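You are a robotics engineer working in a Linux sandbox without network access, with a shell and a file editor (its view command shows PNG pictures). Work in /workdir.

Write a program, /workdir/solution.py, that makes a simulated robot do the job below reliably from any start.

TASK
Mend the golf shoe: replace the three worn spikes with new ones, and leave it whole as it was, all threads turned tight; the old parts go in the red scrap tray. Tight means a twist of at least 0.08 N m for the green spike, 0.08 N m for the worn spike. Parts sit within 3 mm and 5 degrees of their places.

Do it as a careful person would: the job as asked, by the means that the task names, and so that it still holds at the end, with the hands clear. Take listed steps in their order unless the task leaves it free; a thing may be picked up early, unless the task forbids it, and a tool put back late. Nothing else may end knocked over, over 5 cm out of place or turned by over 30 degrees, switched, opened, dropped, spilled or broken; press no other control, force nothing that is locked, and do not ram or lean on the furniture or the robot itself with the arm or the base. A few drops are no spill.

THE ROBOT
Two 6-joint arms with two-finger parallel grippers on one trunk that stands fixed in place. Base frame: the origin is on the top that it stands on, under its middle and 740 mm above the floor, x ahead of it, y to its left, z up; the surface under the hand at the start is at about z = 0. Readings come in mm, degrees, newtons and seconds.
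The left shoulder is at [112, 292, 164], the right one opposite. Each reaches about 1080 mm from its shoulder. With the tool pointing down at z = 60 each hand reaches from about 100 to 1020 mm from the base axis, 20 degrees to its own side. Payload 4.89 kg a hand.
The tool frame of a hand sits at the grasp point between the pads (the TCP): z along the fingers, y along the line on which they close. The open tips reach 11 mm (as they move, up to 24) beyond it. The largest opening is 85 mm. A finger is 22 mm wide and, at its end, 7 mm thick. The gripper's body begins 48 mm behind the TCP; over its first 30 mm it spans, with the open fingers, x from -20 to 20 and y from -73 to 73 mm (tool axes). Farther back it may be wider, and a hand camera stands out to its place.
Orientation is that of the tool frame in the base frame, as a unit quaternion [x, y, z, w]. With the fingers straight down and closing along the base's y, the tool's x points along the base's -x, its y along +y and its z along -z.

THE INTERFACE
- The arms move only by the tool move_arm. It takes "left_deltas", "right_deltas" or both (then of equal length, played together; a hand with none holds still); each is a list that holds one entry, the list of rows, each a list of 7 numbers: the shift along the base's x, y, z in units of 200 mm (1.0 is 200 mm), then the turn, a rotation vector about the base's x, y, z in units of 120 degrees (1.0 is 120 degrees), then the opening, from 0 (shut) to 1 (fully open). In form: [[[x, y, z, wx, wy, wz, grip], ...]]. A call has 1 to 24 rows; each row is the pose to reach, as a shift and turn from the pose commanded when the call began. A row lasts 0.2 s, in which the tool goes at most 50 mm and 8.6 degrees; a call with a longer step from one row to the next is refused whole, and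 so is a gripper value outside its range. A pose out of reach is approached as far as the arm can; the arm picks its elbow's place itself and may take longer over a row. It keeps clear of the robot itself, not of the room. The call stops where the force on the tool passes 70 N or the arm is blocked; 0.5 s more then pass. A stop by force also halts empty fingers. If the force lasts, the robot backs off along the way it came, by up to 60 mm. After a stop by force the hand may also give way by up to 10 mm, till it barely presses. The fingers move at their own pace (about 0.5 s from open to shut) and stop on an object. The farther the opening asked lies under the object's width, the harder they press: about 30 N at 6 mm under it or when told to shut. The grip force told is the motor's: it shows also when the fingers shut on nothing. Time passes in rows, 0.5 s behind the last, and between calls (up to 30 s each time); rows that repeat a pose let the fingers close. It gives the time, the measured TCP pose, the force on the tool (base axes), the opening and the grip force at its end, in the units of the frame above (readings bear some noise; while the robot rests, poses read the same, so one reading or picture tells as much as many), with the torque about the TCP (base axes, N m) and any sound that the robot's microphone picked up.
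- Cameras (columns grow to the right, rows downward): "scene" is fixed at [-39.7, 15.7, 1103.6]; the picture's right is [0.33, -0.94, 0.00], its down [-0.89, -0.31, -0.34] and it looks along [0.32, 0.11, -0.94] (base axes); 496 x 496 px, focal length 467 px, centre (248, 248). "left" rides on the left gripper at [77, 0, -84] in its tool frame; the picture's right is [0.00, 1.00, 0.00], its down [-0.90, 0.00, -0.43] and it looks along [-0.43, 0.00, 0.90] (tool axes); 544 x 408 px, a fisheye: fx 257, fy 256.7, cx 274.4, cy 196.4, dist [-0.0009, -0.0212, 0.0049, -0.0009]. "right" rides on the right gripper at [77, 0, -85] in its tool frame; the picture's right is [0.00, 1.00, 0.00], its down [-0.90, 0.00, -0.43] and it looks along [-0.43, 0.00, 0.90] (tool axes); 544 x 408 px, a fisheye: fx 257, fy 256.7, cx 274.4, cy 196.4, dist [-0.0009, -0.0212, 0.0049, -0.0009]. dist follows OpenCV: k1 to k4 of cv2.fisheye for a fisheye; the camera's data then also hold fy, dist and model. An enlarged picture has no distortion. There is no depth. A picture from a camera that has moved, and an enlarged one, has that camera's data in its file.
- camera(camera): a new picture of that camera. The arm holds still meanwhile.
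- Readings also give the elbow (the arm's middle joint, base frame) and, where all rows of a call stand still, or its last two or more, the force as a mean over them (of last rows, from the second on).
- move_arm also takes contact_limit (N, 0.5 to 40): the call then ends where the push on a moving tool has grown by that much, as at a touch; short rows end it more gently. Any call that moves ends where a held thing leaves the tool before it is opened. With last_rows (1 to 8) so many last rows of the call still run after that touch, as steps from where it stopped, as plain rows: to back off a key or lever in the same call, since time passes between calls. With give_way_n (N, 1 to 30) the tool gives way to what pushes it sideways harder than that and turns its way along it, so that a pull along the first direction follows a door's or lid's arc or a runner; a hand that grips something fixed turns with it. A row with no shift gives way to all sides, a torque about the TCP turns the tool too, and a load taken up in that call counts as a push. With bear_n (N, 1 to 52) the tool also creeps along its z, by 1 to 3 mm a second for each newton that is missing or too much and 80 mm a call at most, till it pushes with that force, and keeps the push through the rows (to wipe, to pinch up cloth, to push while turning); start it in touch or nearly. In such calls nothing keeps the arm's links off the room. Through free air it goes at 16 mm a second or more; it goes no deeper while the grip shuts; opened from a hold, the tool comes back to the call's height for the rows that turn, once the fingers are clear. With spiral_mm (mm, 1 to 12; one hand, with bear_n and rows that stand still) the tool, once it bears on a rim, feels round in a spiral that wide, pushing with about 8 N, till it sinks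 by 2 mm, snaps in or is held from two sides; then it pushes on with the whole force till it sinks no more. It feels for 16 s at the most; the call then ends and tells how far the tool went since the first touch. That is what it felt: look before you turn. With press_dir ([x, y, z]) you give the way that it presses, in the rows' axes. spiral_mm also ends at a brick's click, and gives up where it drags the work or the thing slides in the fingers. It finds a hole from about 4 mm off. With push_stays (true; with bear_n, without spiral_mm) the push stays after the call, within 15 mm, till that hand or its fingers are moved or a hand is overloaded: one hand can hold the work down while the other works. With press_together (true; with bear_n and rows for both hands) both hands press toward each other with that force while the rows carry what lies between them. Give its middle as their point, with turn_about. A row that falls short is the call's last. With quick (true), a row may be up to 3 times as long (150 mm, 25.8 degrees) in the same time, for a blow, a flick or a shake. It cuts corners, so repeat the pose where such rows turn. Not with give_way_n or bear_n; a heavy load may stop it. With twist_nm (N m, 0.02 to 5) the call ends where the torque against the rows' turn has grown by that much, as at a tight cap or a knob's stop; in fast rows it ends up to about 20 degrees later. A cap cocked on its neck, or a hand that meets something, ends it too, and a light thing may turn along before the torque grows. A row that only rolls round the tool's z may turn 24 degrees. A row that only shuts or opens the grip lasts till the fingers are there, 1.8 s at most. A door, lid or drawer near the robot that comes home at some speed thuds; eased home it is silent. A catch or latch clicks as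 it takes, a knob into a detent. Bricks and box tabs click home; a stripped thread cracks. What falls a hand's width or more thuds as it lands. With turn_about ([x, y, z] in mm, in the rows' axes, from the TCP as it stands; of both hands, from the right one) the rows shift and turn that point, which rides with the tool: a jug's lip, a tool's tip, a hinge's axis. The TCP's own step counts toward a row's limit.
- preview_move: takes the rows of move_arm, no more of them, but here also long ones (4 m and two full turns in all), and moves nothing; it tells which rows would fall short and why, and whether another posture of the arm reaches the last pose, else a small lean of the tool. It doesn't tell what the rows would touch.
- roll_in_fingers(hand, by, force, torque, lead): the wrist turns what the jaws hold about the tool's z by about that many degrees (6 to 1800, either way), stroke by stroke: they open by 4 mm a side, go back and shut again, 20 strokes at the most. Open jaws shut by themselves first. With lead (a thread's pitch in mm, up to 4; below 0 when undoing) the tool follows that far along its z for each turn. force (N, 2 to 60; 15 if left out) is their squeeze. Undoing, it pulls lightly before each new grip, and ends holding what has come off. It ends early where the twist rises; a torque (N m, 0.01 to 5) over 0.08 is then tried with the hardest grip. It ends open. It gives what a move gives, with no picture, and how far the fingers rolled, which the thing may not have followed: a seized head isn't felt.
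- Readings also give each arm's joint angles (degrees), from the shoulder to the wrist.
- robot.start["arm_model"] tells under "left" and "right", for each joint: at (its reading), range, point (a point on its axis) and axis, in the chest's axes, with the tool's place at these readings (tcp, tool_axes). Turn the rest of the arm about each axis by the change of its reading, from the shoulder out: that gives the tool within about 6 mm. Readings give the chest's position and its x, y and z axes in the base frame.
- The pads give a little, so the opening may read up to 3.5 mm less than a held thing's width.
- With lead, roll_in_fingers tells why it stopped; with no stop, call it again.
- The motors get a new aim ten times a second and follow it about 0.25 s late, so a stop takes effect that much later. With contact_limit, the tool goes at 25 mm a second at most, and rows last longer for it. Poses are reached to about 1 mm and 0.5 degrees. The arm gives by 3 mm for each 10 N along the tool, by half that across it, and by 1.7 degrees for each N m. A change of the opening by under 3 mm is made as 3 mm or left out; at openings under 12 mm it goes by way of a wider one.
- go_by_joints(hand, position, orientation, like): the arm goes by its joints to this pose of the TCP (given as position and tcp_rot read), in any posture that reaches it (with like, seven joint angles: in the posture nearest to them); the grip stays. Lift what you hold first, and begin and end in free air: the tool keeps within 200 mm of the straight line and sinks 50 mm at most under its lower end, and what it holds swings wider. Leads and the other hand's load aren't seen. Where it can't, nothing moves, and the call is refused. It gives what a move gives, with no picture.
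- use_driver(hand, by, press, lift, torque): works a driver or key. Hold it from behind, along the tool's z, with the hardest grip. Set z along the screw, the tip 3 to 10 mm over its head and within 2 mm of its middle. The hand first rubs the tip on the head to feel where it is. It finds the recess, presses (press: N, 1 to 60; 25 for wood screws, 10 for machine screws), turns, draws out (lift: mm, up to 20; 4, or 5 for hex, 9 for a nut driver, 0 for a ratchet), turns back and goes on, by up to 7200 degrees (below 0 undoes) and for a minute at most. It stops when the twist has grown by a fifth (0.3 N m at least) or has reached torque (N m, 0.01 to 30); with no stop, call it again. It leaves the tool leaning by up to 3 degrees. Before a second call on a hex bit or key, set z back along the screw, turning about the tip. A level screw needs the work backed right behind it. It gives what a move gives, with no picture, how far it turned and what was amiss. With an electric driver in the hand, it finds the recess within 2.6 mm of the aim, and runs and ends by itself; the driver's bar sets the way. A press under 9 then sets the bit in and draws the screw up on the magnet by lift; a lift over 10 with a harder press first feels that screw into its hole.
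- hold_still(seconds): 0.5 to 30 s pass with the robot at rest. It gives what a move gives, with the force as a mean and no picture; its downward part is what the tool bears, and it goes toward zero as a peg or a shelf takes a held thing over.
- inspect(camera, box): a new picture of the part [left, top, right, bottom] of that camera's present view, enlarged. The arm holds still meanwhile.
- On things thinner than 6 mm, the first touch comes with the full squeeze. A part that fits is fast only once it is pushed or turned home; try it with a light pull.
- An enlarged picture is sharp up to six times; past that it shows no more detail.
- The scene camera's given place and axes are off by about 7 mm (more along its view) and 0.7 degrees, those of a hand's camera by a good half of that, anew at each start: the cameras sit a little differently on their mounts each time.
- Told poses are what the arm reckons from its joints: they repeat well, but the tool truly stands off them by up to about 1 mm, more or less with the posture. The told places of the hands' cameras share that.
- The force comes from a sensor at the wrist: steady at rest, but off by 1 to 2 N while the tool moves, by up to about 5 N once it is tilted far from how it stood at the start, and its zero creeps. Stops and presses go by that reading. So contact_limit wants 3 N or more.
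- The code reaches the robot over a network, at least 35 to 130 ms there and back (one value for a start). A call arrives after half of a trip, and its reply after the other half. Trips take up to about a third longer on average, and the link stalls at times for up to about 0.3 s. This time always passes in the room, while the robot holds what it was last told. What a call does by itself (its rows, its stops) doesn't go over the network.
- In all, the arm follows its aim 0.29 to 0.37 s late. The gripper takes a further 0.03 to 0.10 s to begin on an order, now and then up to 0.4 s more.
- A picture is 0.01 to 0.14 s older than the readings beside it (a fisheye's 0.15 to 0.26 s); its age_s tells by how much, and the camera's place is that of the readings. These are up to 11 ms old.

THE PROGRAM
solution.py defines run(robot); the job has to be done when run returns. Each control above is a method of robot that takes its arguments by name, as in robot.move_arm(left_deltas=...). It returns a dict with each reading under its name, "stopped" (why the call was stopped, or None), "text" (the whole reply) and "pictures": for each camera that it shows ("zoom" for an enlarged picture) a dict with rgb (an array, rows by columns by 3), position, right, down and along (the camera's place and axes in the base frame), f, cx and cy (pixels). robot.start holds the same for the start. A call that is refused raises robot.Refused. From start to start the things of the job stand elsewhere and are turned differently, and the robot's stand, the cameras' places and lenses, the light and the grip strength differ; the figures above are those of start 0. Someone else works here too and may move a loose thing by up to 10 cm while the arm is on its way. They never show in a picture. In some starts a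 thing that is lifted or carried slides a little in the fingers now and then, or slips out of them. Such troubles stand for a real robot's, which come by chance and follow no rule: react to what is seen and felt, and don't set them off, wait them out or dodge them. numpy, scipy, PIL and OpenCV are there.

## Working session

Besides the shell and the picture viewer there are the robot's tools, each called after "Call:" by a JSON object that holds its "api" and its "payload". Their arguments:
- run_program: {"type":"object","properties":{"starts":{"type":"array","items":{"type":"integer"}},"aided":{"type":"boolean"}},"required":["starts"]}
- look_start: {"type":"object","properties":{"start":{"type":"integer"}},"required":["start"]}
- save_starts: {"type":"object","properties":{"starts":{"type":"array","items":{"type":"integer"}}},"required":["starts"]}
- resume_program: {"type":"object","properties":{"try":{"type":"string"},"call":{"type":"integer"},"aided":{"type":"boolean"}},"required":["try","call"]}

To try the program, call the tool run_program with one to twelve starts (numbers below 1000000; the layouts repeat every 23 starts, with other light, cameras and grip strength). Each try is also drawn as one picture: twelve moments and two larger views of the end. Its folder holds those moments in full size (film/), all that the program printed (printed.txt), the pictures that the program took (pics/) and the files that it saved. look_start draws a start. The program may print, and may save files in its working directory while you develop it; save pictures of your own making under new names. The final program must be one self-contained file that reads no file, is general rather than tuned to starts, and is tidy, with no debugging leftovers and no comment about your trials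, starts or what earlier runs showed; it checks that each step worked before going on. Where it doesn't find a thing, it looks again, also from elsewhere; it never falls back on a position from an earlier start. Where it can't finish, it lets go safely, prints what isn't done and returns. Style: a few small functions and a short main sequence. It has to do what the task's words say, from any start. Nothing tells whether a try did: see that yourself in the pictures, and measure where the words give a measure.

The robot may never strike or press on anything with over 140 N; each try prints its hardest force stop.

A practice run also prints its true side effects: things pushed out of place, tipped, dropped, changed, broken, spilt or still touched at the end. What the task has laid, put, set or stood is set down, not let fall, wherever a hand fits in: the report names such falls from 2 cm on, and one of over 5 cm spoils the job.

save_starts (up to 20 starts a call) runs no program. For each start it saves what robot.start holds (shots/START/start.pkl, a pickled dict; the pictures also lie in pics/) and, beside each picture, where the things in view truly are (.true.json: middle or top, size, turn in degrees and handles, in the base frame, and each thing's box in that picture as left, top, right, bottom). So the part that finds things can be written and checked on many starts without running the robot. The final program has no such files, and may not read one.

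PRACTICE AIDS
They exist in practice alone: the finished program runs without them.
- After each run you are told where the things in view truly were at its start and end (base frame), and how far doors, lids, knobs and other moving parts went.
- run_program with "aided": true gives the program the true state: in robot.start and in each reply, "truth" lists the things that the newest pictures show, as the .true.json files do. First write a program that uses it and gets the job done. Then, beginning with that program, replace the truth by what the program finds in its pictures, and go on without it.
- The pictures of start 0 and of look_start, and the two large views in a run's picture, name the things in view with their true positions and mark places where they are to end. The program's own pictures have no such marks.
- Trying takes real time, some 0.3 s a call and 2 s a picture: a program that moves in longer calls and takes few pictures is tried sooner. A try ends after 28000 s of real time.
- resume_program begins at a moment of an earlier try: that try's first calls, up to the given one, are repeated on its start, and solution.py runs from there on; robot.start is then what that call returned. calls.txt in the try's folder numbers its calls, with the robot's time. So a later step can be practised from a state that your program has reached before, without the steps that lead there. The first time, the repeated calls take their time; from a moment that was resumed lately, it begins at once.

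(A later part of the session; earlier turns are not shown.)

```bash
cd /workdir; mkdir -p dev; cat > dev/m.py <<'E'
import pickle,json,numpy as np,cv2
from PIL import Image
ims=[]
for s in range(26):
    d=pickle.load(open(f'shots/{s}/start.pkl','rb'))
    ims.append(d['pictures']['scene']['rgb'])
    T={}
    for c in ['scene','left','right']:
        for t in json.load(open(f'shots/{s}/pics/000_{c}.true.json'))['things']:
            T[(t['name'],tuple(t.get('centre',t.get('top'))))]=t
    print('==',s,d['left_position'],d['right_position'],d['pictures']['scene']['position'],d['pictures']['scene']['f'],d['chest position'])
    for k in sorted(T,key=lambda k:(k[1][2]>50,k[0])): print('   ',k,T[k]['yaw'],T[k].get('tilt'),T[k]['size'],T[k].get('foot_top_z'))
for k in range(4):
    Image.fromarray(np.vstack([np.hstack(ims[k*6+r*3:k*6+r*3+3]) for r in range(2)])).save(f'dev/m{k}.png')
E
python3 dev/m.py
```

```text
== 0 [484.6, 449.7, 425.9] [474.5, 9.2, 393.9] [ -39.7   15.7 1103.6] 466.6 [0.0, 0.1, 163.9]
    ('green spike', (97.0, 259.0, 8.0)) -170.0 0 [24.0, 24.0, 15.0] [0.0, 15.0]
    ('green spike', (238.0, 439.0, 8.0)) 131.0 0 [24.0, 24.0, 15.0] [0.0, 15.0]
    ('green spike', (224.0, 218.0, 11.0)) 176.0 55 [24.0, 24.0, 15.0] [-5.0, 27.0]
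    ('red scrap tray', (260.0, -220.0, 4.0)) -90.0 None [136.0, 96.0] None
    ('green spike', (205.0, -56.0, 141.0)) -90.0 0 [24.0, 24.0, 15.0] [133.0, 148.0]
    ('green spike', (157.0, 66.0, 141.0)) -90.0 0 [24.0, 24.0, 15.0] [133.0, 148.0]
    ('green spike', (209.0, 116.0, 141.0)) -90.0 0 [24.0, 24.0, 15.0] [133.0, 148.0]
    ('green spike', (178.0, 166.0, 141.0)) -90.0 0 [24.0, 24.0, 15.0] [133.0, 148.0]
    ('leaflet', (456.0, 443.0, 133.0)) -79.0 0 [420.0, 193.0, 265.0] [0.0, 265.0]
    ('worn spike', (165.0, -56.0, 141.0)) -90.0 0 [24.0, 24.0, 15.0] [133.0, 148.0]
    ('worn spike', (208.0, 66.0, 141.0)) -90.0 0 [24.0, 24.0, 15.0] [133.0, 148.0]
    ('worn spike', (152.0, 116.0, 141.0)) -90.0 0 [24.0, 24.0, 15.0] [133.0, 148.0]
== 1 [528.7, 187.3, 347.8] [487.2, -278.6, 419.5] [-575.5  572.7 1040.7] 681.4 [0.0, 0.1, 164.0]
    ('green spike', (319.0, 216.0, 8.0)) 167.0 0 [24.0, 24.0, 15.0] [0.0, 15.0]
    ('green spike', (206.0, 169.0, 8.0)) -85.0 0 [24.0, 24.0, 15.0] [0.0, 15.0]
    ('green spike', (300.0, 415.0, 8.0)) 98.0 0 [24.0, 24.0, 15.0] [0.0, 15.0]
    ('red scrap tray', (310.0, -270.0, 4.0)) -90.0 None [136.0, 96.0] None
    ('red scrap tray', (310.0, -270.0, 13.0)) -90.0 0 [150.0, 110.0, 25.0] [0.0, 25.0]
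    ('spike holder', (263.0, 301.0, 9.0)) -87.0 0 [160.0, 70.0, 17.0] [0.0, 17.0]
    ('green spike', (255.0, -106.0, 141.0)) -90.0 0 [24.0, 24.0, 15.0] [133.0, 148.0]
    ('green spike', (207.0, 16.0, 141.0)) -90.0 0 [24.0, 24.0, 15.0] [133.0, 148.0]
    ('green spike', (259.0, 66.0, 141.0)) -90.0 0 [24.0, 24.0, 15.0] [133.0, 148.0]
    ('green spike', (228.0, 116.0, 141.0)) -90.0 0 [24.0, 24.0, 15.0] [133.0, 148.0]
    ('leaflet', (551.0, 352.0, 133.0)) -74.0 0 [420.0, 193.0, 265.0] [0.0, 265.0]
    ('worn spike', (215.0, -106.0, 141.0)) -90.0 0 [24.0, 24.0, 15.0] [133.0, 148.0]
    ('worn spike', (258.0, 16.0, 141.0)) -90.0 0 [24.0, 24.0, 15.0] [133.0, 148.0]
    ('worn spike', (202.0, 66.0, 141.0)) -90.0 0 [24.0, 24.0, 15.0] [133.0, 148.0]
== 2 [432.9, 428.9, 343.1] [474.8, -6.3, 398.5] [-191.2 -256.3  944.9] 626.9 [0.1, 0.0, 163.9]
    ('green spike', (331.0, 487.0, 8.0)) 103.0 0 [24.0, 24.0, 15.0] [0.0, 15.0]
    ('green spike', (390.0, 402.0, 8.0)) -17.0 0 [24.0, 24.0, 15.0] [0.0, 15.0]
    ('green spike', (148.0, 309.0, 8.0)) -104.0 0 [24.0, 24.0, 15.0] [0.0, 15.0]
    ('red scrap tray', (310.0, -170.0, 4.0)) -90.0 None [136.0, 96.0] None
    ('spike holder', (300.0, 370.0, 9.0)) -90.0 0 [160.0, 70.0, 17.0] [0.0, 17.0]
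    ('green spike', (255.0, -6.0, 141.0)) -90.0 0 [24.0, 24.0, 15.0] [133.0, 148.0]
    ('green spike', (207.0, 116.0, 141.0)) -90.0 0 [24.0, 24.0, 15.0] [133.0, 148.0]
    ('green spike', (259.0, 166.0, 141.0)) -90.0 0 [24.0, 24.0, 15.0] [133.0, 148.0]
    ('green spike', (228.0, 216.0, 141.0)) -90.0 0 [24.0, 24.0, 15.0] [133.0, 148.0]
    ('leaflet', (540.0, 384.0, 133.0)) -96.0 0 [420.0, 193.0, 265.0] [0.0, 265.0]
    ('worn spike', (215.0, -6.0, 141.0)) -90.0 0 [24.0, 24.0, 15.0] [133.0, 148.0]
    ('worn spike', (258.0, 116.0, 141.0)) -90.0 0 [24.0, 24.0, 15.0] [133.0, 148.0]
    ('worn spike', (202.0, 166.0, 141.0)) -90.0 0 [24.0, 24.0, 15.0] [133.0, 148.0]
== 3 [521.6, 206.7, 369.5] [488.3, -277.2, 401.6] [-179.5 1296.   603.1] 681.4 [0.1, 0.0, 163.8]
    ('green spike', (199.0, 301.0, 8.0)) 119.0 0 [24.0, 24.0, 15.0] [0.0, 15.0]
    ('green spike', (321.0, 167.0, 8.0)) -171.0 0 [24.0, 24.0, 15.0] [0.0, 15.0]
    ('green spike', (179.0, 223.0, 8.0)) 108.0 0 [24.0, 24.0, 15.0] [0.0, 15.0]
    ('red scrap tray', (310.0, -270.0, 4.0)) -90.0 None [136.0, 96.0] None
    ('red scrap tray', (310.0, -270.0, 13.0)) -90.0 0 [150.0, 110.0, 25.0] [0.0, 25.0]
    ('spike holder', (300.0, 270.0, 9.0)) -90.0 0 [160.0, 70.0, 17.0] [0.0, 17.0]
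    ('green spike', (255.0, -106.0, 141.0)) -90.0 0 [24.0, 24.0, 15.0] [133.0, 148.0]
    ('green spike', (207.0, 16.0, 141.0)) -90.0 0 [24.0, 24.0, 15.0] [133.0, 148.0]
    ('green spike', (259.0, 66.0, 141.0)) -90.0 0 [24.0, 24.0, 15.0] [133.0, 148.0]
    ('green spike', (228.0, 116.0, 141.0)) -90.0 0 [24.0, 24.0, 15.0] [133.0, 148.0]
    ('leaflet', (502.0, 400.0, 133.0)) -104.0 0 [420.0, 193.0, 265.0] [0.0, 265.0]
    ('worn spike', (215.0, -106.0, 141.0)) -90.0 0 [24.0, 24.0, 15.0] [133.0, 148.0]
    ('worn spike', (258.0, 16.0, 141.0)) -90.0 0 [24.0, 24.0, 15.0] [133.0, 148.0]
    ('worn spike', (202.0, 66.0, 141.0)) -90.0 0 [24.0, 24.0, 15.0] [133.0, 148.0]
== 4 [500.0, 531.1, 418.3] [560.5, -29.5, 362.0] [-89.5  11.3 841.2] 184.8 [0.1, 0.1, 164.0]
    ('green spike', (381.0, 465.0, 8.0)) -117.0 0 [24.0, 24.0, 15.0] [0.0, 15.0]
    ('green spike', (352.0, 179.0, 8.0)) 54.0 0 [24.0, 24.0, 15.0] [0.0, 15.0]
    ('green spike', (251.0, 302.0, 8.0)) -50.0 0 [24.0, 24.0, 15.0] [0.0, 15.0]
    ('red scrap tray', (310.0, -170.0, 4.0)) -90.0 None [136.0, 96.0] None
    ('green spike', (255.0, -6.0, 141.0)) -90.0 0 [24.0, 24.0, 15.0] [133.0, 148.0]
    ('green spike', (207.0, 116.0, 141.0)) -90.0 0 [24.0, 24.0, 15.0] [133.0, 148.0]
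    ('green spike', (259.0, 166.0, 141.0)) -90.0 0 [24.0, 24.0, 15.0] [133.0, 148.0]
    ('green spike', (228.0, 216.0, 141.0)) -90.0 0 [24.0, 24.0, 15.0] [133.0, 148.0]
    ('leaflet', (558.0, 461.0, 133.0)) -104.0 0 [420.0, 193.0, 265.0] [0.0, 265.0]
    ('worn spike', (215.0, -6.0, 141.0)) -90.0 0 [24.0, 24.0, 15.0] [133.0, 148.0]
    ('worn spike', (258.0, 116.0, 141.0)) -90.0 0 [24.0, 24.0, 15.0] [133.0, 148.0]
    ('worn spike', (202.0, 166.0, 141.0)) -90.0 0 [24.0, 24.0, 15.0] [133.0, 148.0]
== 5 [558.8, 480.2, 371.7] [561.3, -2.8, 339.2] [-199.5 -321.   868.1] 516.8 [-0.0, -0.0, 163.7]
    ('green spike', (94.0, 179.0, 8.0)) -159.0 0 [24.0, 24.0, 15.0] [0.0, 15.0]
    ('green spike', (232.0, 393.0, 8.0)) -86.0 0 [24.0, 24.0, 15.0] [0.0, 15.0]
    ('green spike', (278.0, 174.0, 8.0)) 34.0 0 [24.0, 24.0, 15.0] [0.0, 15.0]
    ('red scrap tray', (244.0, -8.0, 4.0)) 91.0 None [136.0, 96.0] None
    ('green spike', (155.0, -106.0, 141.0)) -90.0 0 [24.0, 24.0, 15.0] [133.0, 148.0]
    ('green spike', (107.0, 16.0, 141.0)) -90.0 0 [24.0, 24.0, 15.0] [133.0, 148.0]
    ('green spike', (159.0, 66.0, 141.0)) -90.0 0 [24.0, 24.0, 15.0] [133.0, 148.0]
    ('green spike', (128.0, 116.0, 141.0)) -90.0 0 [24.0, 24.0, 15.0] [133.0, 148.0]
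    ('leaflet', (437.0, 393.0, 133.0)) -84.0 0 [420.0, 193.0, 265.0] [0.0, 265.0]
    ('worn spike', (115.0, -106.0, 141.0)) -90.0 0 [24.0, 24.0, 15.0] [133.0, 148.0]
    ('worn spike', (158.0, 16.0, 141.0)) -90.0 0 [24.0, 24.0, 15.0] [133.0, 148.0]
    ('worn spike', (102.0, 66.0, 141.0)) -90.0 0 [24.0, 24.0, 15.0] [133.0, 148.0]
== 6 [503.9, 391.7, 401.0] [469.8, -65.3, 432.6] [ -69.6   44.  1122.8] 506.4 [0.0, -0.1, 163.9]
    ('green spike', (307.0, 231.0, 12.0)) 87.0 90 [24.0, 24.0, 15.0] [-5.0, 29.0]
    ('green spike', (122.0, 301.0, 8.0)) 0.0 0 [24.0, 24.0, 15.0] [0.0, 15.0]
    ('green spike', (292.0, 370.0, 12.0)) -12.0 90 [24.0, 24.0, 15.0] [-5.0, 29.0]
    ('red scrap tray', (260.0, -220.0, 4.0)) -90.0 None [136.0, 96.0] None
    ('green spike', (205.0, -56.0, 141.0)) -90.0 0 [24.0, 24.0, 15.0] [133.0, 148.0]
    ('green spike', (157.0, 66.0, 141.0)) -90.0 0 [24.0, 24.0, 15.0] [133.0, 148.0]
    ('green spike', (209.0, 116.0, 141.0)) -90.0 0 [24.0, 24.0, 15.0] [133.0, 148.0]
    ('green spike', (178.0, 166.0, 141.0)) -90.0 0 [24.0, 24.0, 15.0] [133.0, 148.0]
    ('leaflet', (492.0, 426.0, 133.0)) -89.0 0 [420.0, 193.0, 265.0] [0.0, 265.0]
    ('worn spike', (165.0, -56.0, 141.0)) -90.0 0 [24.0, 24.0, 15.0] [133.0, 148.0]
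    ('worn spike', (208.0, 66.0, 141.0)) -90.0 0 [24.0, 24.0, 15.0] [133.0, 148.0]
    ('worn spike', (152.0, 116.0, 141.0)) -90.0 0 [24.0, 24.0, 15.0] [133.0, 148.0]
== 7 [368.7, 423.1, 421.6] [474.5, -14.1, 407.9] [119.6 973.9 722.7] 563.5 [0.1, 0.1, 164.0]
    ('green spike', (231.0, 363.0, 8.0)) 157.0 0 [24.0, 24.0, 15.0] [0.0, 15.0]
    ('green spike', (416.0, 331.0, 8.0)) -24.0 180 [24.0, 24.0, 15.0] [0.0, 15.0]
    ('green spike', (300.0, 290.0, 11.0)) 136.0 54 [24.0, 24.0, 15.0] [-7.0, 29.0]
    ('red scrap tray', (310.0, -170.0, 4.0)) -90.0 None [136.0, 96.0] None
    ('spike holder', (355.0, 364.0, 9.0)) -109.0 0 [160.0, 70.0, 17.0] [0.0, 17.0]
    ('green spike', (255.0, -6.0, 141.0)) -90.0 0 [24.0, 24.0, 15.0] [133.0, 148.0]
    ('green spike', (207.0, 116.0, 141.0)) -90.0 0 [24.0, 24.0, 15.0] [133.0, 148.0]
    ('green spike', (259.0, 166.0, 141.0)) -90.0 0 [24.0, 24.0, 15.0] [133.0, 148.0]
    ('green spike', (228.0, 216.0, 141.0)) -90.0 0 [24.0, 24.0, 15.0] [133.0, 148.0]
    ('leaflet', (569.0, 429.0, 133.0)) -92.0 0 [420.0, 193.0, 265.0] [0.0, 265.0]
    ('worn spike', (215.0, -6.0, 141.0)) -90.0 0 [24.0, 24.0, 15.0] [133.0, 148.0]
    ('worn spike', (258.0, 116.0, 141.0)) -90.0 0 [24.0, 24.0, 15.0] [133.0, 148.0]
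    ('worn spike', (202.0, 166.0, 141.0)) -90.0 0 [24.0, 24.0, 15.0] [133.0, 148.0]
== 8 [570.5, 445.7, 362.7] [388.3, 8.9, 357.2] [-110.9 -175.  1393.5] 681.4 [-0.0, -0.0, 164.0]
    ('green spike', (384.0, 449.0, 8.0)) -31.0 0 [24.0, 24.0, 15.0] [0.0, 15.0]
    ('green spike', (362.0, 262.0, 8.0)) -78.0 0 [24.0, 24.0, 15.0] [0.0, 15.0]
    ('green spike', (125.0, 185.0, 8.0)) -96.0 0 [24.0, 24.0, 15.0] [0.0, 15.0]
    ('red scrap tray', (310.0, -170.0, 4.0)) -90.0 None [136.0, 96.0] None
    ('red scrap tray', (310.0, -170.0, 13.0)) -90.0 0 [150.0, 110.0, 25.0] [0.0, 25.0]
    ('green spike', (255.0, -6.0, 141.0)) -90.0 0 [24.0, 24.0, 15.0] [133.0, 148.0]
    ('green spike', (207.0, 116.0, 141.0)) -90.0 0 [24.0, 24.0, 15.0] [133.0, 148.0]
    ('green spike', (259.0, 166.0, 141.0)) -90.0 0 [24.0, 24.0, 15.0] [133.0, 148.0]
    ('green spike', (228.0, 216.0, 141.0)) -90.0 0 [24.0, 24.0, 15.0] [133.0, 148.0]
    ('leaflet', (564.0, 349.0, 133.0)) -78.0 0 [420.0, 193.0, 265.0] [0.0, 265.0]
    ('worn spike', (215.0, -6.0, 141.0)) -90.0 0 [24.0, 24.0, 15.0] [133.0, 148.0]
    ('worn spike', (258.0, 116.0, 141.0)) -90.0 0 [24.0, 24.0, 15.0] [133.0, 148.0]
    ('worn spike', (202.0, 166.0, 141.0)) -90.0 0 [24.0, 24.0, 15.0] [133.0, 148.0]
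== 9 [499.4, 525.4, 431.4] [560.5, -17.1, 358.0] [-258.1 -389.8  754.3] 611.9 [0.1, 0.1, 164.0]
    ('green spike', (140.0, 191.0, 8.0)) -4.0 0 [24.0, 24.0, 15.0] [0.0, 15.0]
    ('green spike', (399.0, 361.0, 8.0)) 159.0 0 [24.0, 24.0, 15.0] [0.0, 15.0]
    ('green spike', (222.0, 314.0, 8.0)) -132.0 0 [24.0, 24.0, 15.0] [0.0, 15.0]
    ('red scrap tray', (310.0, -170.0, 4.0)) -90.0 None [136.0, 96.0] None
    ('green spike', (255.0, -6.0, 141.0)) -90.0 0 [24.0, 24.0, 15.0] [133.0, 148.0]
    ('green spike', (207.0, 116.0, 141.0)) -90.0 0 [24.0, 24.0, 15.0] [133.0, 148.0]
    ('green spike', (259.0, 166.0, 141.0)) -90.0 0 [24.0, 24.0, 15.0] [133.0, 148.0]
    ('green spike', (228.0, 216.0, 141.0)) -90.0 0 [24.0, 24.0, 15.0] [133.0, 148.0]
    ('leaflet', (562.0, 389.0, 133.0)) -95.0 0 [420.0, 193.0, 265.0] [0.0, 265.0]
    ('worn spike', (215.0, -6.0, 141.0)) -90.0 0 [24.0, 24.0, 15.0] [133.0, 148.0]
    ('worn spike', (258.0, 116.0, 141.0)) -90.0 0 [24.0, 24.0, 15.0] [133.0, 148.0]
    ('worn spike', (202.0, 166.0, 141.0)) -90.0 0 [24.0, 24.0, 15.0] [133.0, 148.0]
== 10 [253.6, 294.4, 411.3] [388.5, 8.7, 353.8] [-134.3  937.1  818.2] 626.3 [0.2, 0.2, 163.8]
    ('green spike', (249.0, 160.0, 8.0)) 120.0 0 [24.0, 24.0, 15.0] [0.0, 15.0]
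    ('green spike', (341.0, 405.0, 8.0)) 103.0 0 [24.0, 24.0, 15.0] [0.0, 15.0]
    ('green spike', (305.0, -12.0, 8.0)) -54.0 0 [24.0, 24.0, 15.0] [0.0, 15.0]
    ('red scrap tray', (260.0, -170.0, 4.0)) -90.0 None [136.0, 96.0] None
    ('red scrap tray', (260.0, -170.0, 13.0)) -90.0 0 [150.0, 110.0, 25.0] [0.0, 25.0]
    ('spike holder', (250.0, 370.0, 9.0)) -90.0 0 [160.0, 70.0, 17.0] [0.0, 17.0]
    ('green spike', (205.0, -6.0, 141.0)) -90.0 0 [24.0, 24.0, 15.0] [133.0, 148.0]
    ('green spike', (157.0, 116.0, 141.0)) -90.0 0 [24.0, 24.0, 15.0] [133.0, 148.0]
    ('green spike', (209.0, 166.0, 141.0)) -90.0 0 [24.0, 24.0, 15.0] [133.0, 148.0]
    ('green spike', (178.0, 216.0, 141.0)) -90.0 0 [24.0, 24.0, 15.0] [133.0, 148.0]
    ('worn spike', (165.0, -6.0, 141.0)) -90.0 0 [24.0, 24.0, 15.0] [133.0, 148.0]
    ('worn spike', (208.0, 116.0, 141.0)) -90.0 0 [24.0, 24.0, 15.0] [133.0, 148.0]
    ('worn spike', (152.0, 166.0, 141.0)) -90.0 0 [24.0, 24.0, 15.0] [133.0, 148.0]
== 11 [443.5, 343.5, 349.1] [561.3, -4.4, 328.3] [ 26.5 907.1 666.9] 648.7 [0.1, 0.0, 164.1]
    ('green spike', (242.0, 364.0, 8.0)) -41.0 0 [24.0, 24.0, 15.0] [0.0, 15.0]
    ('green spike', (387.0, 199.0, 8.0)) -109.0 0 [24.0, 24.0, 15.0] [0.0, 15.0]
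    ('red scrap tray', (310.0, -170.0, 4.0)) -90.0 None [136.0, 96.0] None
    ('red scrap tray', (310.0, -170.0, 13.0)) -90.0 0 [150.0, 110.0, 25.0] [0.0, 25.0]
    ('spike holder', (300.0, 370.0, 9.0)) -90.0 0 [160.0, 70.0, 17.0] [0.0, 17.0]
    ('green spike', (255.0, -6.0, 141.0)) -90.0 0 [24.0, 24.0, 15.0] [133.0, 148.0]
    ('green spike', (207.0, 116.0, 141.0)) -90.0 0 [24.0, 24.0, 15.0] [133.0, 148.0]
    ('green spike', (259.0, 166.0, 141.0)) -90.0 0 [24.0, 24.0, 15.0] [133.0, 148.0]
    ('green spike', (228.0, 216.0, 141.0)) -90.0 0 [24.0, 24.0, 15.0] [133.0, 148.0]
    ('leaflet', (559.0, 396.0, 133.0)) -85.0 0 [420.0, 193.0, 265.0] [0.0, 265.0]
    ('worn spike', (215.0, -6.0, 141.0)) -90.0 0 [24.0, 24.0, 15.0] [133.0, 148.0]
    ('worn spike', (258.0, 116.0, 141.0)) -90.0 0 [24.0, 24.0, 15.0] [133.0, 148.0]
    ('worn spike', (202.0, 166.0, 141.0)) -90.0 0 [24.0, 24.0, 15.0] [133.0, 148.0]
== 12 [497.7, 409.0, 364.3] [554.5, -86.4, 334.1] [9.000e-01 9.187e+02 6.586e+02] 477.6 [-0.2, -0.1, 163.9]
    ('green spike', (287.0, 222.0, 8.0)) -90.0 0 [24.0, 24.0, 15.0] [0.0, 15.0]
    ('green spike', (193.0, 271.0, 8.0)) -16.0 0 [24.0, 24.0, 15.0] [0.0, 15.0]
    ('green spike', (119.0, 148.0, 8.0)) -178.0 0 [24.0, 24.0, 15.0] [0.0, 15.0]
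    ('red scrap tray', (310.0, -220.0, 4.0)) -90.0 None [136.0, 96.0] None
    ('red scrap tray', (310.0, -220.0, 13.0)) -90.0 0 [150.0, 110.0, 25.0] [0.0, 25.0]
    ('spike holder', (300.0, 320.0, 9.0)) -90.0 0 [160.0, 70.0, 17.0] [0.0, 17.0]
    ('green spike', (255.0, -56.0, 141.0)) -90.0 0 [24.0, 24.0, 15.0] [133.0, 148.0]
    ('green spike', (207.0, 66.0, 141.0)) -90.0 0 [24.0, 24.0, 15.0] [133.0, 148.0]
    ('green spike', (259.0, 116.0, 141.0)) -90.0 0 [24.0, 24.0, 15.0] [133.0, 148.0]
    ('green spike', (228.0, 166.0, 141.0)) -90.0 0 [24.0, 24.0, 15.0] [133.0, 148.0]
    ('leaflet', (493.0, 425.0, 133.0)) -88.0 0 [420.0, 193.0, 265.0] [0.0, 265.0]
    ('worn spike', (215.0, -56.0, 141.0)) -90.0 0 [24.0, 24.0, 15.0] [133.0, 148.0]
    ('worn spike', (258.0, 66.0, 141.0)) -90.0 0 [24.0, 24.0, 15.0] [133.0, 148.0]
    ('worn spike', (202.0, 116.0, 141.0)) -90.0 0 [24.0, 24.0, 15.0] [133.0, 148.0]
< truncated lines 181-182 >
...4.0, 24.0, 15.0] [0.0, 15.0]
    ('green spike', (376.0, 200.0, 8.0)) 9.0 0 [24.0, 24.0, 15.0] [0.0, 15.0]
    ('green spike', (335.0, -73.0, 8.0)) 138.0 0 [24.0, 24.0, 15.0] [0.0, 15.0]
    ('red scrap tray', (310.0, -270.0, 4.0)) -90.0 None [136.0, 96.0] None
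    ('spike holder', (300.0, 270.0, 9.0)) -90.0 0 [160.0, 70.0, 17.0] [0.0, 17.0]
    ('green spike', (255.0, -106.0, 141.0)) -90.0 0 [24.0, 24.0, 15.0] [133.0, 148.0]
    ('green spike', (207.0, 16.0, 141.0)) -90.0 0 [24.0, 24.0, 15.0] [133.0, 148.0]
    ('green spike', (259.0, 66.0, 141.0)) -90.0 0 [24.0, 24.0, 15.0] [133.0, 148.0]
    ('green spike', (228.0, 116.0, 141.0)) -90.0 0 [24.0, 24.0, 15.0] [133.0, 148.0]
    ('leaflet', (568.0, 405.0, 133.0)) -85.0 0 [420.0, 193.0, 265.0] [0.0, 265.0]
    ('worn spike', (215.0, -106.0, 141.0)) -90.0 0 [24.0, 24.0, 15.0] [133.0, 148.0]
    ('worn spike', (258.0, 16.0, 141.0)) -90.0 0 [24.0, 24.0, 15.0] [133.0, 148.0]
    ('worn spike', (202.0, 66.0, 141.0)) -90.0 0 [24.0, 24.0, 15.0] [133.0, 148.0]
== 14 [440.5, 347.6, 414.2] [545.3, -132.9, 341.9] [-220.3 -440.1  785.1] 489.5 [0.2, -0.1, 164.0]
    ('green spike', (188.0, 339.0, 8.0)) 31.0 0 [24.0, 24.0, 15.0] [0.0, 15.0]
    ('green spike', (133.0, 254.0, 8.0)) -118.0 0 [24.0, 24.0, 15.0] [0.0, 15.0]
    ('green spike', (124.0, 200.0, 8.0)) -4.0 0 [24.0, 24.0, 15.0] [0.0, 15.0]
    ('red scrap tray', (260.0, -220.0, 4.0)) -90.0 None [136.0, 96.0] None
    ('red scrap tray', (260.0, -220.0, 13.0)) -90.0 0 [150.0, 110.0, 25.0] [0.0, 25.0]
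    ('spike holder', (250.0, 320.0, 9.0)) -90.0 0 [160.0, 70.0, 17.0] [0.0, 17.0]
    ('green spike', (205.0, -56.0, 141.0)) -90.0 0 [24.0, 24.0, 15.0] [133.0, 148.0]
    ('green spike', (157.0, 66.0, 141.0)) -90.0 0 [24.0, 24.0, 15.0] [133.0, 148.0]
    ('green spike', (209.0, 116.0, 141.0)) -90.0 0 [24.0, 24.0, 15.0] [133.0, 148.0]
    ('green spike', (178.0, 166.0, 141.0)) -90.0 0 [24.0, 24.0, 15.0] [133.0, 148.0]
    ('leaflet', (443.0, 420.0, 133.0)) -84.0 0 [420.0, 193.0, 265.0] [0.0, 265.0]
    ('worn spike', (165.0, -56.0, 141.0)) -90.0 0 [24.0, 24.0, 15.0] [133.0, 148.0]
    ('worn spike', (208.0, 66.0, 141.0)) -90.0 0 [24.0, 24.0, 15.0] [133.0, 148.0]
    ('worn spike', (152.0, 116.0, 141.0)) -90.0 0 [24.0, 24.0, 15.0] [133.0, 148.0]
== 15 [446.5, 339.9, 419.9] [474.6, -22.8, 405.6] [-59.8 881.6 667.5] 518.8 [0.1, 0.0, 164.0]
    ('green spike', (170.0, 477.0, 11.0)) 174.0 57 [24.0, 24.0, 15.0] [-5.0, 28.0]
    ('green spike', (297.0, 228.0, 8.0)) 177.0 0 [24.0, 24.0, 15.0] [0.0, 15.0]
    ('red scrap tray', (310.0, -170.0, 4.0)) -90.0 None [136.0, 96.0] None
    ('green spike', (255.0, -6.0, 141.0)) -90.0 0 [24.0, 24.0, 15.0] [133.0, 148.0]
    ('green spike', (207.0, 116.0, 141.0)) -90.0 0 [24.0, 24.0, 15.0] [133.0, 148.0]
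    ('green spike', (259.0, 166.0, 141.0)) -90.0 0 [24.0, 24.0, 15.0] [133.0, 148.0]
    ('green spike', (228.0, 216.0, 141.0)) -90.0 0 [24.0, 24.0, 15.0] [133.0, 148.0]
    ('leaflet', (463.0, 404.0, 133.0)) -86.0 0 [420.0, 193.0, 265.0] [0.0, 265.0]
    ('worn spike', (215.0, -6.0, 141.0)) -90.0 0 [24.0, 24.0, 15.0] [133.0, 148.0]
    ('worn spike', (258.0, 116.0, 141.0)) -90.0 0 [24.0, 24.0, 15.0] [133.0, 148.0]
    ('worn spike', (202.0, 166.0, 141.0)) -90.0 0 [24.0, 24.0, 15.0] [133.0, 148.0]
== 16 [462.8, 106.7, 390.5] [528.2, -387.2, 349.9] [121.2 777.5 837.6] 618.8 [0.1, 0.1, 163.9]
    ('green spike', (198.0, 254.0, 8.0)) -61.0 0 [24.0, 24.0, 15.0] [0.0, 15.0]
    ('green spike', (386.0, 271.0, 8.0)) -54.0 0 [24.0, 24.0, 15.0] [0.0, 15.0]
    ('green spike', (345.0, -81.0, 8.0)) -139.0 0 [24.0, 24.0, 15.0] [0.0, 15.0]
    ('red scrap tray', (310.0, -320.0, 4.0)) -90.0 None [136.0, 96.0] None
    ('red scrap tray', (310.0, -320.0, 13.0)) -90.0 0 [150.0, 110.0, 25.0] [0.0, 25.0]
    ('spike holder', (300.0, 220.0, 9.0)) -90.0 0 [160.0, 70.0, 17.0] [0.0, 17.0]
    ('green spike', (255.0, -156.0, 141.0)) -90.0 0 [24.0, 24.0, 15.0] [133.0, 148.0]
    ('green spike', (207.0, -34.0, 141.0)) -90.0 0 [24.0, 24.0, 15.0] [133.0, 148.0]
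    ('green spike', (259.0, 16.0, 141.0)) -90.0 0 [24.0, 24.0, 15.0] [133.0, 148.0]
    ('green spike', (228.0, 66.0, 141.0)) -90.0 0 [24.0, 24.0, 15.0] [133.0, 148.0]
    ('leaflet', (623.0, 298.0, 133.0)) -89.0 0 [420.0, 193.0, 265.0] [0.0, 265.0]
    ('worn spike', (215.0, -156.0, 141.0)) -90.0 0 [24.0, 24.0, 15.0] [133.0, 148.0]
    ('worn spike', (258.0, -34.0, 141.0)) -90.0 0 [24.0, 24.0, 15.0] [133.0, 148.0]
    ('worn spike', (202.0, 16.0, 141.0)) -90.0 0 [24.0, 24.0, 15.0] [133.0, 148.0]
== 17 [247.1, 299.1, 361.1] [474.3, 20.9, 403.5] [-273.7 1163.5  842.1] 681.4 [-0.2, 0.0, 164.0]
    ('green spike', (393.0, 433.0, 8.0)) -115.0 0 [24.0, 24.0, 15.0] [0.0, 15.0]
    ('green spike', (355.0, 198.0, 8.0)) 90.0 0 [24.0, 24.0, 15.0] [0.0, 15.0]
    ('green spike', (323.0, 296.0, 8.0)) 109.0 180 [24.0, 24.0, 15.0] [0.0, 15.0]
    ('red scrap tray', (310.0, -120.0, 4.0)) -90.0 None [136.0, 96.0] None
    ('spike holder', (254.0, 312.0, 9.0)) -90.0 0 [160.0, 70.0, 17.0] [0.0, 17.0]
    ('green spike', (255.0, 44.0, 141.0)) -90.0 0 [24.0, 24.0, 15.0] [133.0, 148.0]
    ('green spike', (207.0, 166.0, 141.0)) -90.0 0 [24.0, 24.0, 15.0] [133.0, 148.0]
    ('green spike', (259.0, 216.0, 141.0)) -90.0 0 [24.0, 24.0, 15.0] [133.0, 148.0]
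    ('green spike', (228.0, 266.0, 141.0)) -90.0 0 [24.0, 24.0, 15.0] [133.0, 148.0]
    ('leaflet', (600.0, 372.0, 133.0)) -90.0 0 [420.0, 193.0, 265.0] [0.0, 265.0]
    ('worn spike', (215.0, 44.0, 141.0)) -90.0 0 [24.0, 24.0, 15.0] [133.0, 148.0]
    ('worn spike', (258.0, 166.0, 141.0)) -90.0 0 [24.0, 24.0, 15.0] [133.0, 148.0]
    ('worn spike', (202.0, 216.0, 141.0)) -90.0 0 [24.0, 24.0, 15.0] [133.0, 148.0]
== 18 [434.8, 354.5, 415.9] [388.5, 2.1, 376.4] [-227.2 -283.3  992.4] 677.9 [0.1, 0.1, 164.0]
    ('green spike', (80.0, 115.0, 8.0)) -144.0 0 [24.0, 24.0, 15.0] [0.0, 15.0]
    ('green spike', (225.0, 424.0, 8.0)) 121.0 0 [24.0, 24.0, 15.0] [0.0, 15.0]
    ('green spike', (331.0, 353.0, 8.0)) 155.0 0 [24.0, 24.0, 15.0] [0.0, 15.0]
    ('red scrap tray', (260.0, -220.0, 4.0)) -90.0 None [136.0, 96.0] None
    ('spike holder', (250.0, 320.0, 9.0)) -90.0 0 [160.0, 70.0, 17.0] [0.0, 17.0]
    ('green spike', (205.0, -56.0, 141.0)) -90.0 0 [24.0, 24.0, 15.0] [133.0, 148.0]
    ('green spike', (157.0, 66.0, 141.0)) -90.0 0 [24.0, 24.0, 15.0] [133.0, 148.0]
    ('green spike', (209.0, 116.0, 141.0)) -90.0 0 [24.0, 24.0, 15.0] [133.0, 148.0]
    ('green spike', (178.0, 166.0, 141.0)) -90.0 0 [24.0, 24.0, 15.0] [133.0, 148.0]
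    ('leaflet', (533.0, 397.0, 133.0)) -98.0 0 [420.0, 193.0, 265.0] [0.0, 265.0]
    ('worn spike', (165.0, -56.0, 141.0)) -90.0 0 [24.0, 24.0, 15.0] [133.0, 148.0]
    ('worn spike', (208.0, 66.0, 141.0)) -90.0 0 [24.0, 24.0, 15.0] [133.0, 148.0]
    ('worn spike', (152.0, 116.0, 141.0)) -90.0 0 [24.0, 24.0, 15.0] [133.0, 148.0]
== 19 [531.3, 584.0, 370.8] [558.0, -54.9, 377.4] [-251.6 -429.9  741.8] 638.4 [0.1, -0.2, 164.0]
    ('green spike', (163.0, 349.0, 8.0)) 179.0 0 [24.0, 24.0, 15.0] [0.0, 15.0]
    ('green spike', (388.0, 346.0, 8.0)) -112.0 0 [24.0, 24.0, 15.0] [0.0, 15.0]
    ('green spike', (395.0, 408.0, 8.0)) 150.0 0 [24.0, 24.0, 15.0] [0.0, 15.0]
    ('red scrap tray', (310.0, -170.0, 4.0)) -90.0 None [136.0, 96.0] None
    ('green spike', (255.0, -6.0, 141.0)) -90.0 0 [24.0, 24.0, 15.0] [133.0, 148.0]
    ('green spike', (207.0, 116.0, 141.0)) -90.0 0 [24.0, 24.0, 15.0] [133.0, 148.0]
    ('green spike', (259.0, 166.0, 141.0)) -90.0 0 [24.0, 24.0, 15.0] [133.0, 148.0]
    ('green spike', (228.0, 216.0, 141.0)) -90.0 0 [24.0, 24.0, 15.0] [133.0, 148.0]
    ('leaflet', (546.0, 415.0, 133.0)) -86.0 0 [420.0, 193.0, 265.0] [0.0, 265.0]
    ('worn spike', (215.0, -6.0, 141.0)) -90.0 0 [24.0, 24.0, 15.0] [133.0, 148.0]
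    ('worn spike', (258.0, 116.0, 141.0)) -90.0 0 [24.0, 24.0, 15.0] [133.0, 148.0]
    ('worn spike', (202.0, 166.0, 141.0)) -90.0 0 [24.0, 24.0, 15.0] [133.0, 148.0]
== 20 [532.4, 560.3, 359.0] [473.8, -32.6, 391.4] [  17.7 -335.1  970. ] 509.6 [0.2, 0.1, 164.1]
    ('green spike', (312.0, 132.0, 8.0)) 12.0 0 [24.0, 24.0, 15.0] [0.0, 15.0]
    ('green spike', (152.0, 269.0, 8.0)) -164.0 0 [24.0, 24.0, 15.0] [0.0, 15.0]
    ('green spike', (242.0, 442.0, 8.0)) 89.0 0 [24.0, 24.0, 15.0] [0.0, 15.0]
    ('red scrap tray', (310.0, -170.0, 4.0)) -90.0 None [136.0, 96.0] None
    ('red scrap tray', (310.0, -170.0, 13.0)) -90.0 0 [150.0, 110.0, 25.0] [0.0, 25.0]
    ('green spike', (255.0, -6.0, 141.0)) -90.0 0 [24.0, 24.0, 15.0] [133.0, 148.0]
    ('green spike', (207.0, 116.0, 141.0)) -90.0 0 [24.0, 24.0, 15.0] [133.0, 148.0]
    ('green spike', (259.0, 166.0, 141.0)) -90.0 0 [24.0, 24.0, 15.0] [133.0, 148.0]
    ('green spike', (228.0, 216.0, 141.0)) -90.0 0 [24.0, 24.0, 15.0] [133.0, 148.0]
    ('leaflet', (562.0, 488.0, 133.0)) -82.0 0 [420.0, 193.0, 265.0] [0.0, 265.0]
    ('worn spike', (215.0, -6.0, 141.0)) -90.0 0 [24.0, 24.0, 15.0] [133.0, 148.0]
    ('worn spike', (258.0, 116.0, 141.0)) -90.0 0 [24.0, 24.0, 15.0] [133.0, 148.0]
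    ('worn spike', (202.0, 166.0, 141.0)) -90.0 0 [24.0, 24.0, 15.0] [133.0, 148.0]
== 21 [496.7, 552.9, 425.6] [387.8, 15.3, 373.1] [-97.3  16.8 835.3] 222.3 [-0.0, 0.2, 164.1]
    ('green spike', (371.0, 309.0, 8.0)) 11.0 0 [24.0, 24.0, 15.0] [0.0, 15.0]
    ('green spike', (290.0, 511.0, 8.0)) -34.0 0 [24.0, 24.0, 15.0] [0.0, 15.0]
    ('green spike', (328.0, 241.0, 8.0)) -167.0 0 [24.0, 24.0, 15.0] [0.0, 15.0]
    ('red scrap tray', (310.0, -170.0, 4.0)) -90.0 None [136.0, 96.0] None
    ('red scrap tray', (310.0, -170.0, 13.0)) -90.0 0 [150.0, 110.0, 25.0] [0.0, 25.0]
    ('green spike', (255.0, -6.0, 141.0)) -90.0 0 [24.0, 24.0, 15.0] [133.0, 148.0]
    ('green spike', (207.0, 116.0, 141.0)) -90.0 0 [24.0, 24.0, 15.0] [133.0, 148.0]
    ('green spike', (259.0, 166.0, 141.0)) -90.0 0 [24.0, 24.0, 15.0] [133.0, 148.0]
    ('green spike', (228.0, 216.0, 141.0)) -90.0 0 [24.0, 24.0, 15.0] [133.0, 148.0]
    ('leaflet', (567.0, 398.0, 133.0)) -101.0 0 [420.0, 193.0, 265.0] [0.0, 265.0]
    ('worn spike', (215.0, -6.0, 141.0)) -90.0 0 [24.0, 24.0, 15.0] [133.0, 148.0]
    ('worn spike', (258.0, 116.0, 141.0)) -90.0 0 [24.0, 24.0, 15.0] [133.0, 148.0]
    ('worn spike', (202.0, 166.0, 141.0)) -90.0 0 [24.0, 24.0, 15.0] [133.0, 148.0]
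== 22 [506.7, 462.4, 414.9] [473.8, -32.0, 391.1] [-360.7 -220.6  863.7] 597.4 [0.1, -0.0, 164.0]
    ('green spike', (142.0, 300.0, 8.0)) -72.0 0 [24.0, 24.0, 15.0] [0.0, 15.0]
    ('green spike', (351.0, 457.0, 8.0)) -90.0 0 [24.0, 24.0, 15.0] [0.0, 15.0]
    ('green spike', (380.0, 341.0, 8.0)) -85.0 0 [24.0, 24.0, 15.0] [0.0, 15.0]
    ('red scrap tray', (310.0, -170.0, 4.0)) -90.0 None [136.0, 96.0] None
    ('red scrap tray', (310.0, -170.0, 13.0)) -90.0 0 [150.0, 110.0, 25.0] [0.0, 25.0]
    ('green spike', (255.0, -6.0, 141.0)) -90.0 0 [24.0, 24.0, 15.0] [133.0, 148.0]
    ('green spike', (207.0, 116.0, 141.0)) -90.0 0 [24.0, 24.0, 15.0] [133.0, 148.0]
    ('green spike', (259.0, 166.0, 141.0)) -90.0 0 [24.0, 24.0, 15.0] [133.0, 148.0]
    ('green spike', (228.0, 216.0, 141.0)) -90.0 0 [24.0, 24.0, 15.0] [133.0, 148.0]
    ('leaflet', (574.0, 358.0, 133.0)) -104.0 0 [420.0, 193.0, 265.0] [0.0, 265.0]
    ('worn spike', (215.0, -6.0, 141.0)) -90.0 0 [24.0, 24.0, 15.0] [133.0, 148.0]
    ('worn spike', (258.0, 116.0, 141.0)) -90.0 0 [24.0, 24.0, 15.0] [133.0, 148.0]
    ('worn spike', (202.0, 166.0, 141.0)) -90.0 0 [24.0, 24.0, 15.0] [133.0, 148.0]
== 23 [441.2, 457.5, 354.4] [468.5, -76.8, 370.9] [ -27.2 -359.   967.9] 572.5 [-0.1, -0.0, 164.0]
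    ('green spike', (97.0, 259.0, 8.0)) -170.0 0 [24.0, 24.0, 15.0] [0.0, 15.0]
    ('green spike', (238.0, 439.0, 8.0)) 131.0 0 [24.0, 24.0, 15.0] [0.0, 15.0]
    ('green spike', (224.0, 218.0, 11.0)) 176.0 55 [24.0, 24.0, 15.0] [-5.0, 27.0]
    ('red scrap tray', (260.0, -220.0, 4.0)) -90.0 None [136.0, 96.0] None
    ('red scrap tray', (260.0, -220.0, 13.0)) -90.0 0 [150.0, 110.0, 25.0] [0.0, 25.0]
    ('green spike', (205.0, -56.0, 141.0)) -90.0 0 [24.0, 24.0, 15.0] [133.0, 148.0]
    ('green spike', (157.0, 66.0, 141.0)) -90.0 0 [24.0, 24.0, 15.0] [133.0, 148.0]
    ('green spike', (209.0, 116.0, 141.0)) -90.0 0 [24.0, 24.0, 15.0] [133.0, 148.0]
    ('green spike', (178.0, 166.0, 141.0)) -90.0 0 [24.0, 24.0, 15.0] [133.0, 148.0]
    ('leaflet', (456.0, 443.0, 133.0)) -79.0 0 [420.0, 193.0, 265.0] [0.0, 265.0]
    ('worn spike', (165.0, -56.0, 141.0)) -90.0 0 [24.0, 24.0, 15.0] [133.0, 148.0]
    ('worn spike', (208.0, 66.0, 141.0)) -90.0 0 [24.0, 24.0, 15.0] [133.0, 148.0]
    ('worn spike', (152.0, 116.0, 141.0)) -90.0 0 [24.0, 24.0, 15.0] [133.0, 148.0]
== 24 [517.5, 216.0, 417.8] [513.2, -225.8, 325.9] [ -22.7  112.6 1100.9] 489.5 [0.2, 0.1, 164.1]
    ('green spike', (319.0, 216.0, 8.0)) 167.0 0 [24.0, 24.0, 15.0] [0.0, 15.0]
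    ('green spike', (206.0, 169.0, 8.0)) -85.0 0 [24.0, 24.0, 15.0] [0.0, 15.0]
    ('green spike', (300.0, 415.0, 8.0)) 98.0 0 [24.0, 24.0, 15.0] [0.0, 15.0]
    ('red scrap tray', (310.0, -270.0, 4.0)) -90.0 None [136.0, 96.0] None
    ('red scrap tray', (310.0, -270.0, 13.0)) -90.0 0 [150.0, 110.0, 25.0] [0.0, 25.0]
    ('green spike', (255.0, -106.0, 141.0)) -90.0 0 [24.0, 24.0, 15.0] [133.0, 148.0]
    ('green spike', (207.0, 16.0, 141.0)) -90.0 0 [24.0, 24.0, 15.0] [133.0, 148.0]
    ('green spike', (259.0, 66.0, 141.0)) -90.0 0 [24.0, 24.0, 15.0] [133.0, 148.0]
    ('green spike', (228.0, 116.0, 141.0)) -90.0 0 [24.0, 24.0, 15.0] [133.0, 148.0]
    ('leaflet', (551.0, 352.0, 133.0)) -74.0 0 [420.0, 193.0, 265.0] [0.0, 265.0]
    ('worn spike', (215.0, -106.0, 141.0)) -90.0 0 [24.0, 24.0, 15.0] [133.0, 148.0]
    ('worn spike', (258.0, 16.0, 141.0)) -90.0 0 [24.0, 24.0, 15.0] [133.0, 148.0]
    ('worn spike', (202.0, 66.0, 141.0)) -90.0 0 [24.0, 24.0, 15.0] [133.0, 148.0]
== 25 [473.8, 548.4, 355.4] [472.9, -38.0, 428.2] [-282.8 -469.5  677.3] 598.7 [0.1, 0.1, 164.1]
    ('green spike', (331.0, 487.0, 8.0)) 103.0 0 [24.0, 24.0, 15.0] [0.0, 15.0]
    ('green spike', (390.0, 402.0, 8.0)) -17.0 0 [24.0, 24.0, 15.0] [0.0, 15.0]
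    ('green spike', (148.0, 309.0, 8.0)) -104.0 0 [24.0, 24.0, 15.0] [0.0, 15.0]
    ('red scrap tray', (310.0, -170.0, 4.0)) -90.0 None [136.0, 96.0] None
    ('spike holder', (300.0, 370.0, 9.0)) -90.0 0 [160.0, 70.0, 17.0] [0.0, 17.0]
    ('green spike', (255.0, -6.0, 141.0)) -90.0 0 [24.0, 24.0, 15.0] [133.0, 148.0]
    ('green spike', (207.0, 116.0, 141.0)) -90.0 0 [24.0, 24.0, 15.0] [133.0, 148.0]
    ('green spike', (259.0, 166.0, 141.0)) -90.0 0 [24.0, 24.0, 15.0] [133.0, 148.0]
    ('green spike', (228.0, 216.0, 141.0)) -90.0 0 [24.0, 24.0, 15.0] [133.0, 148.0]
    ('leaflet', (540.0, 384.0, 133.0)) -96.0 0 [420.0, 193.0, 265.0] [0.0, 265.0]
    ('worn spike', (215.0, -6.0, 141.0)) -90.0 0 [24.0, 24.0, 15.0] [133.0, 148.0]
    ('worn spike', (258.0, 116.0, 141.0)) -90.0 0 [24.0, 24.0, 15.0] [133.0, 148.0]
    ('worn spike', (202.0, 166.0, 141.0)) -90.0 0 [24.0, 24.0, 15.0] [133.0, 148.0]
```

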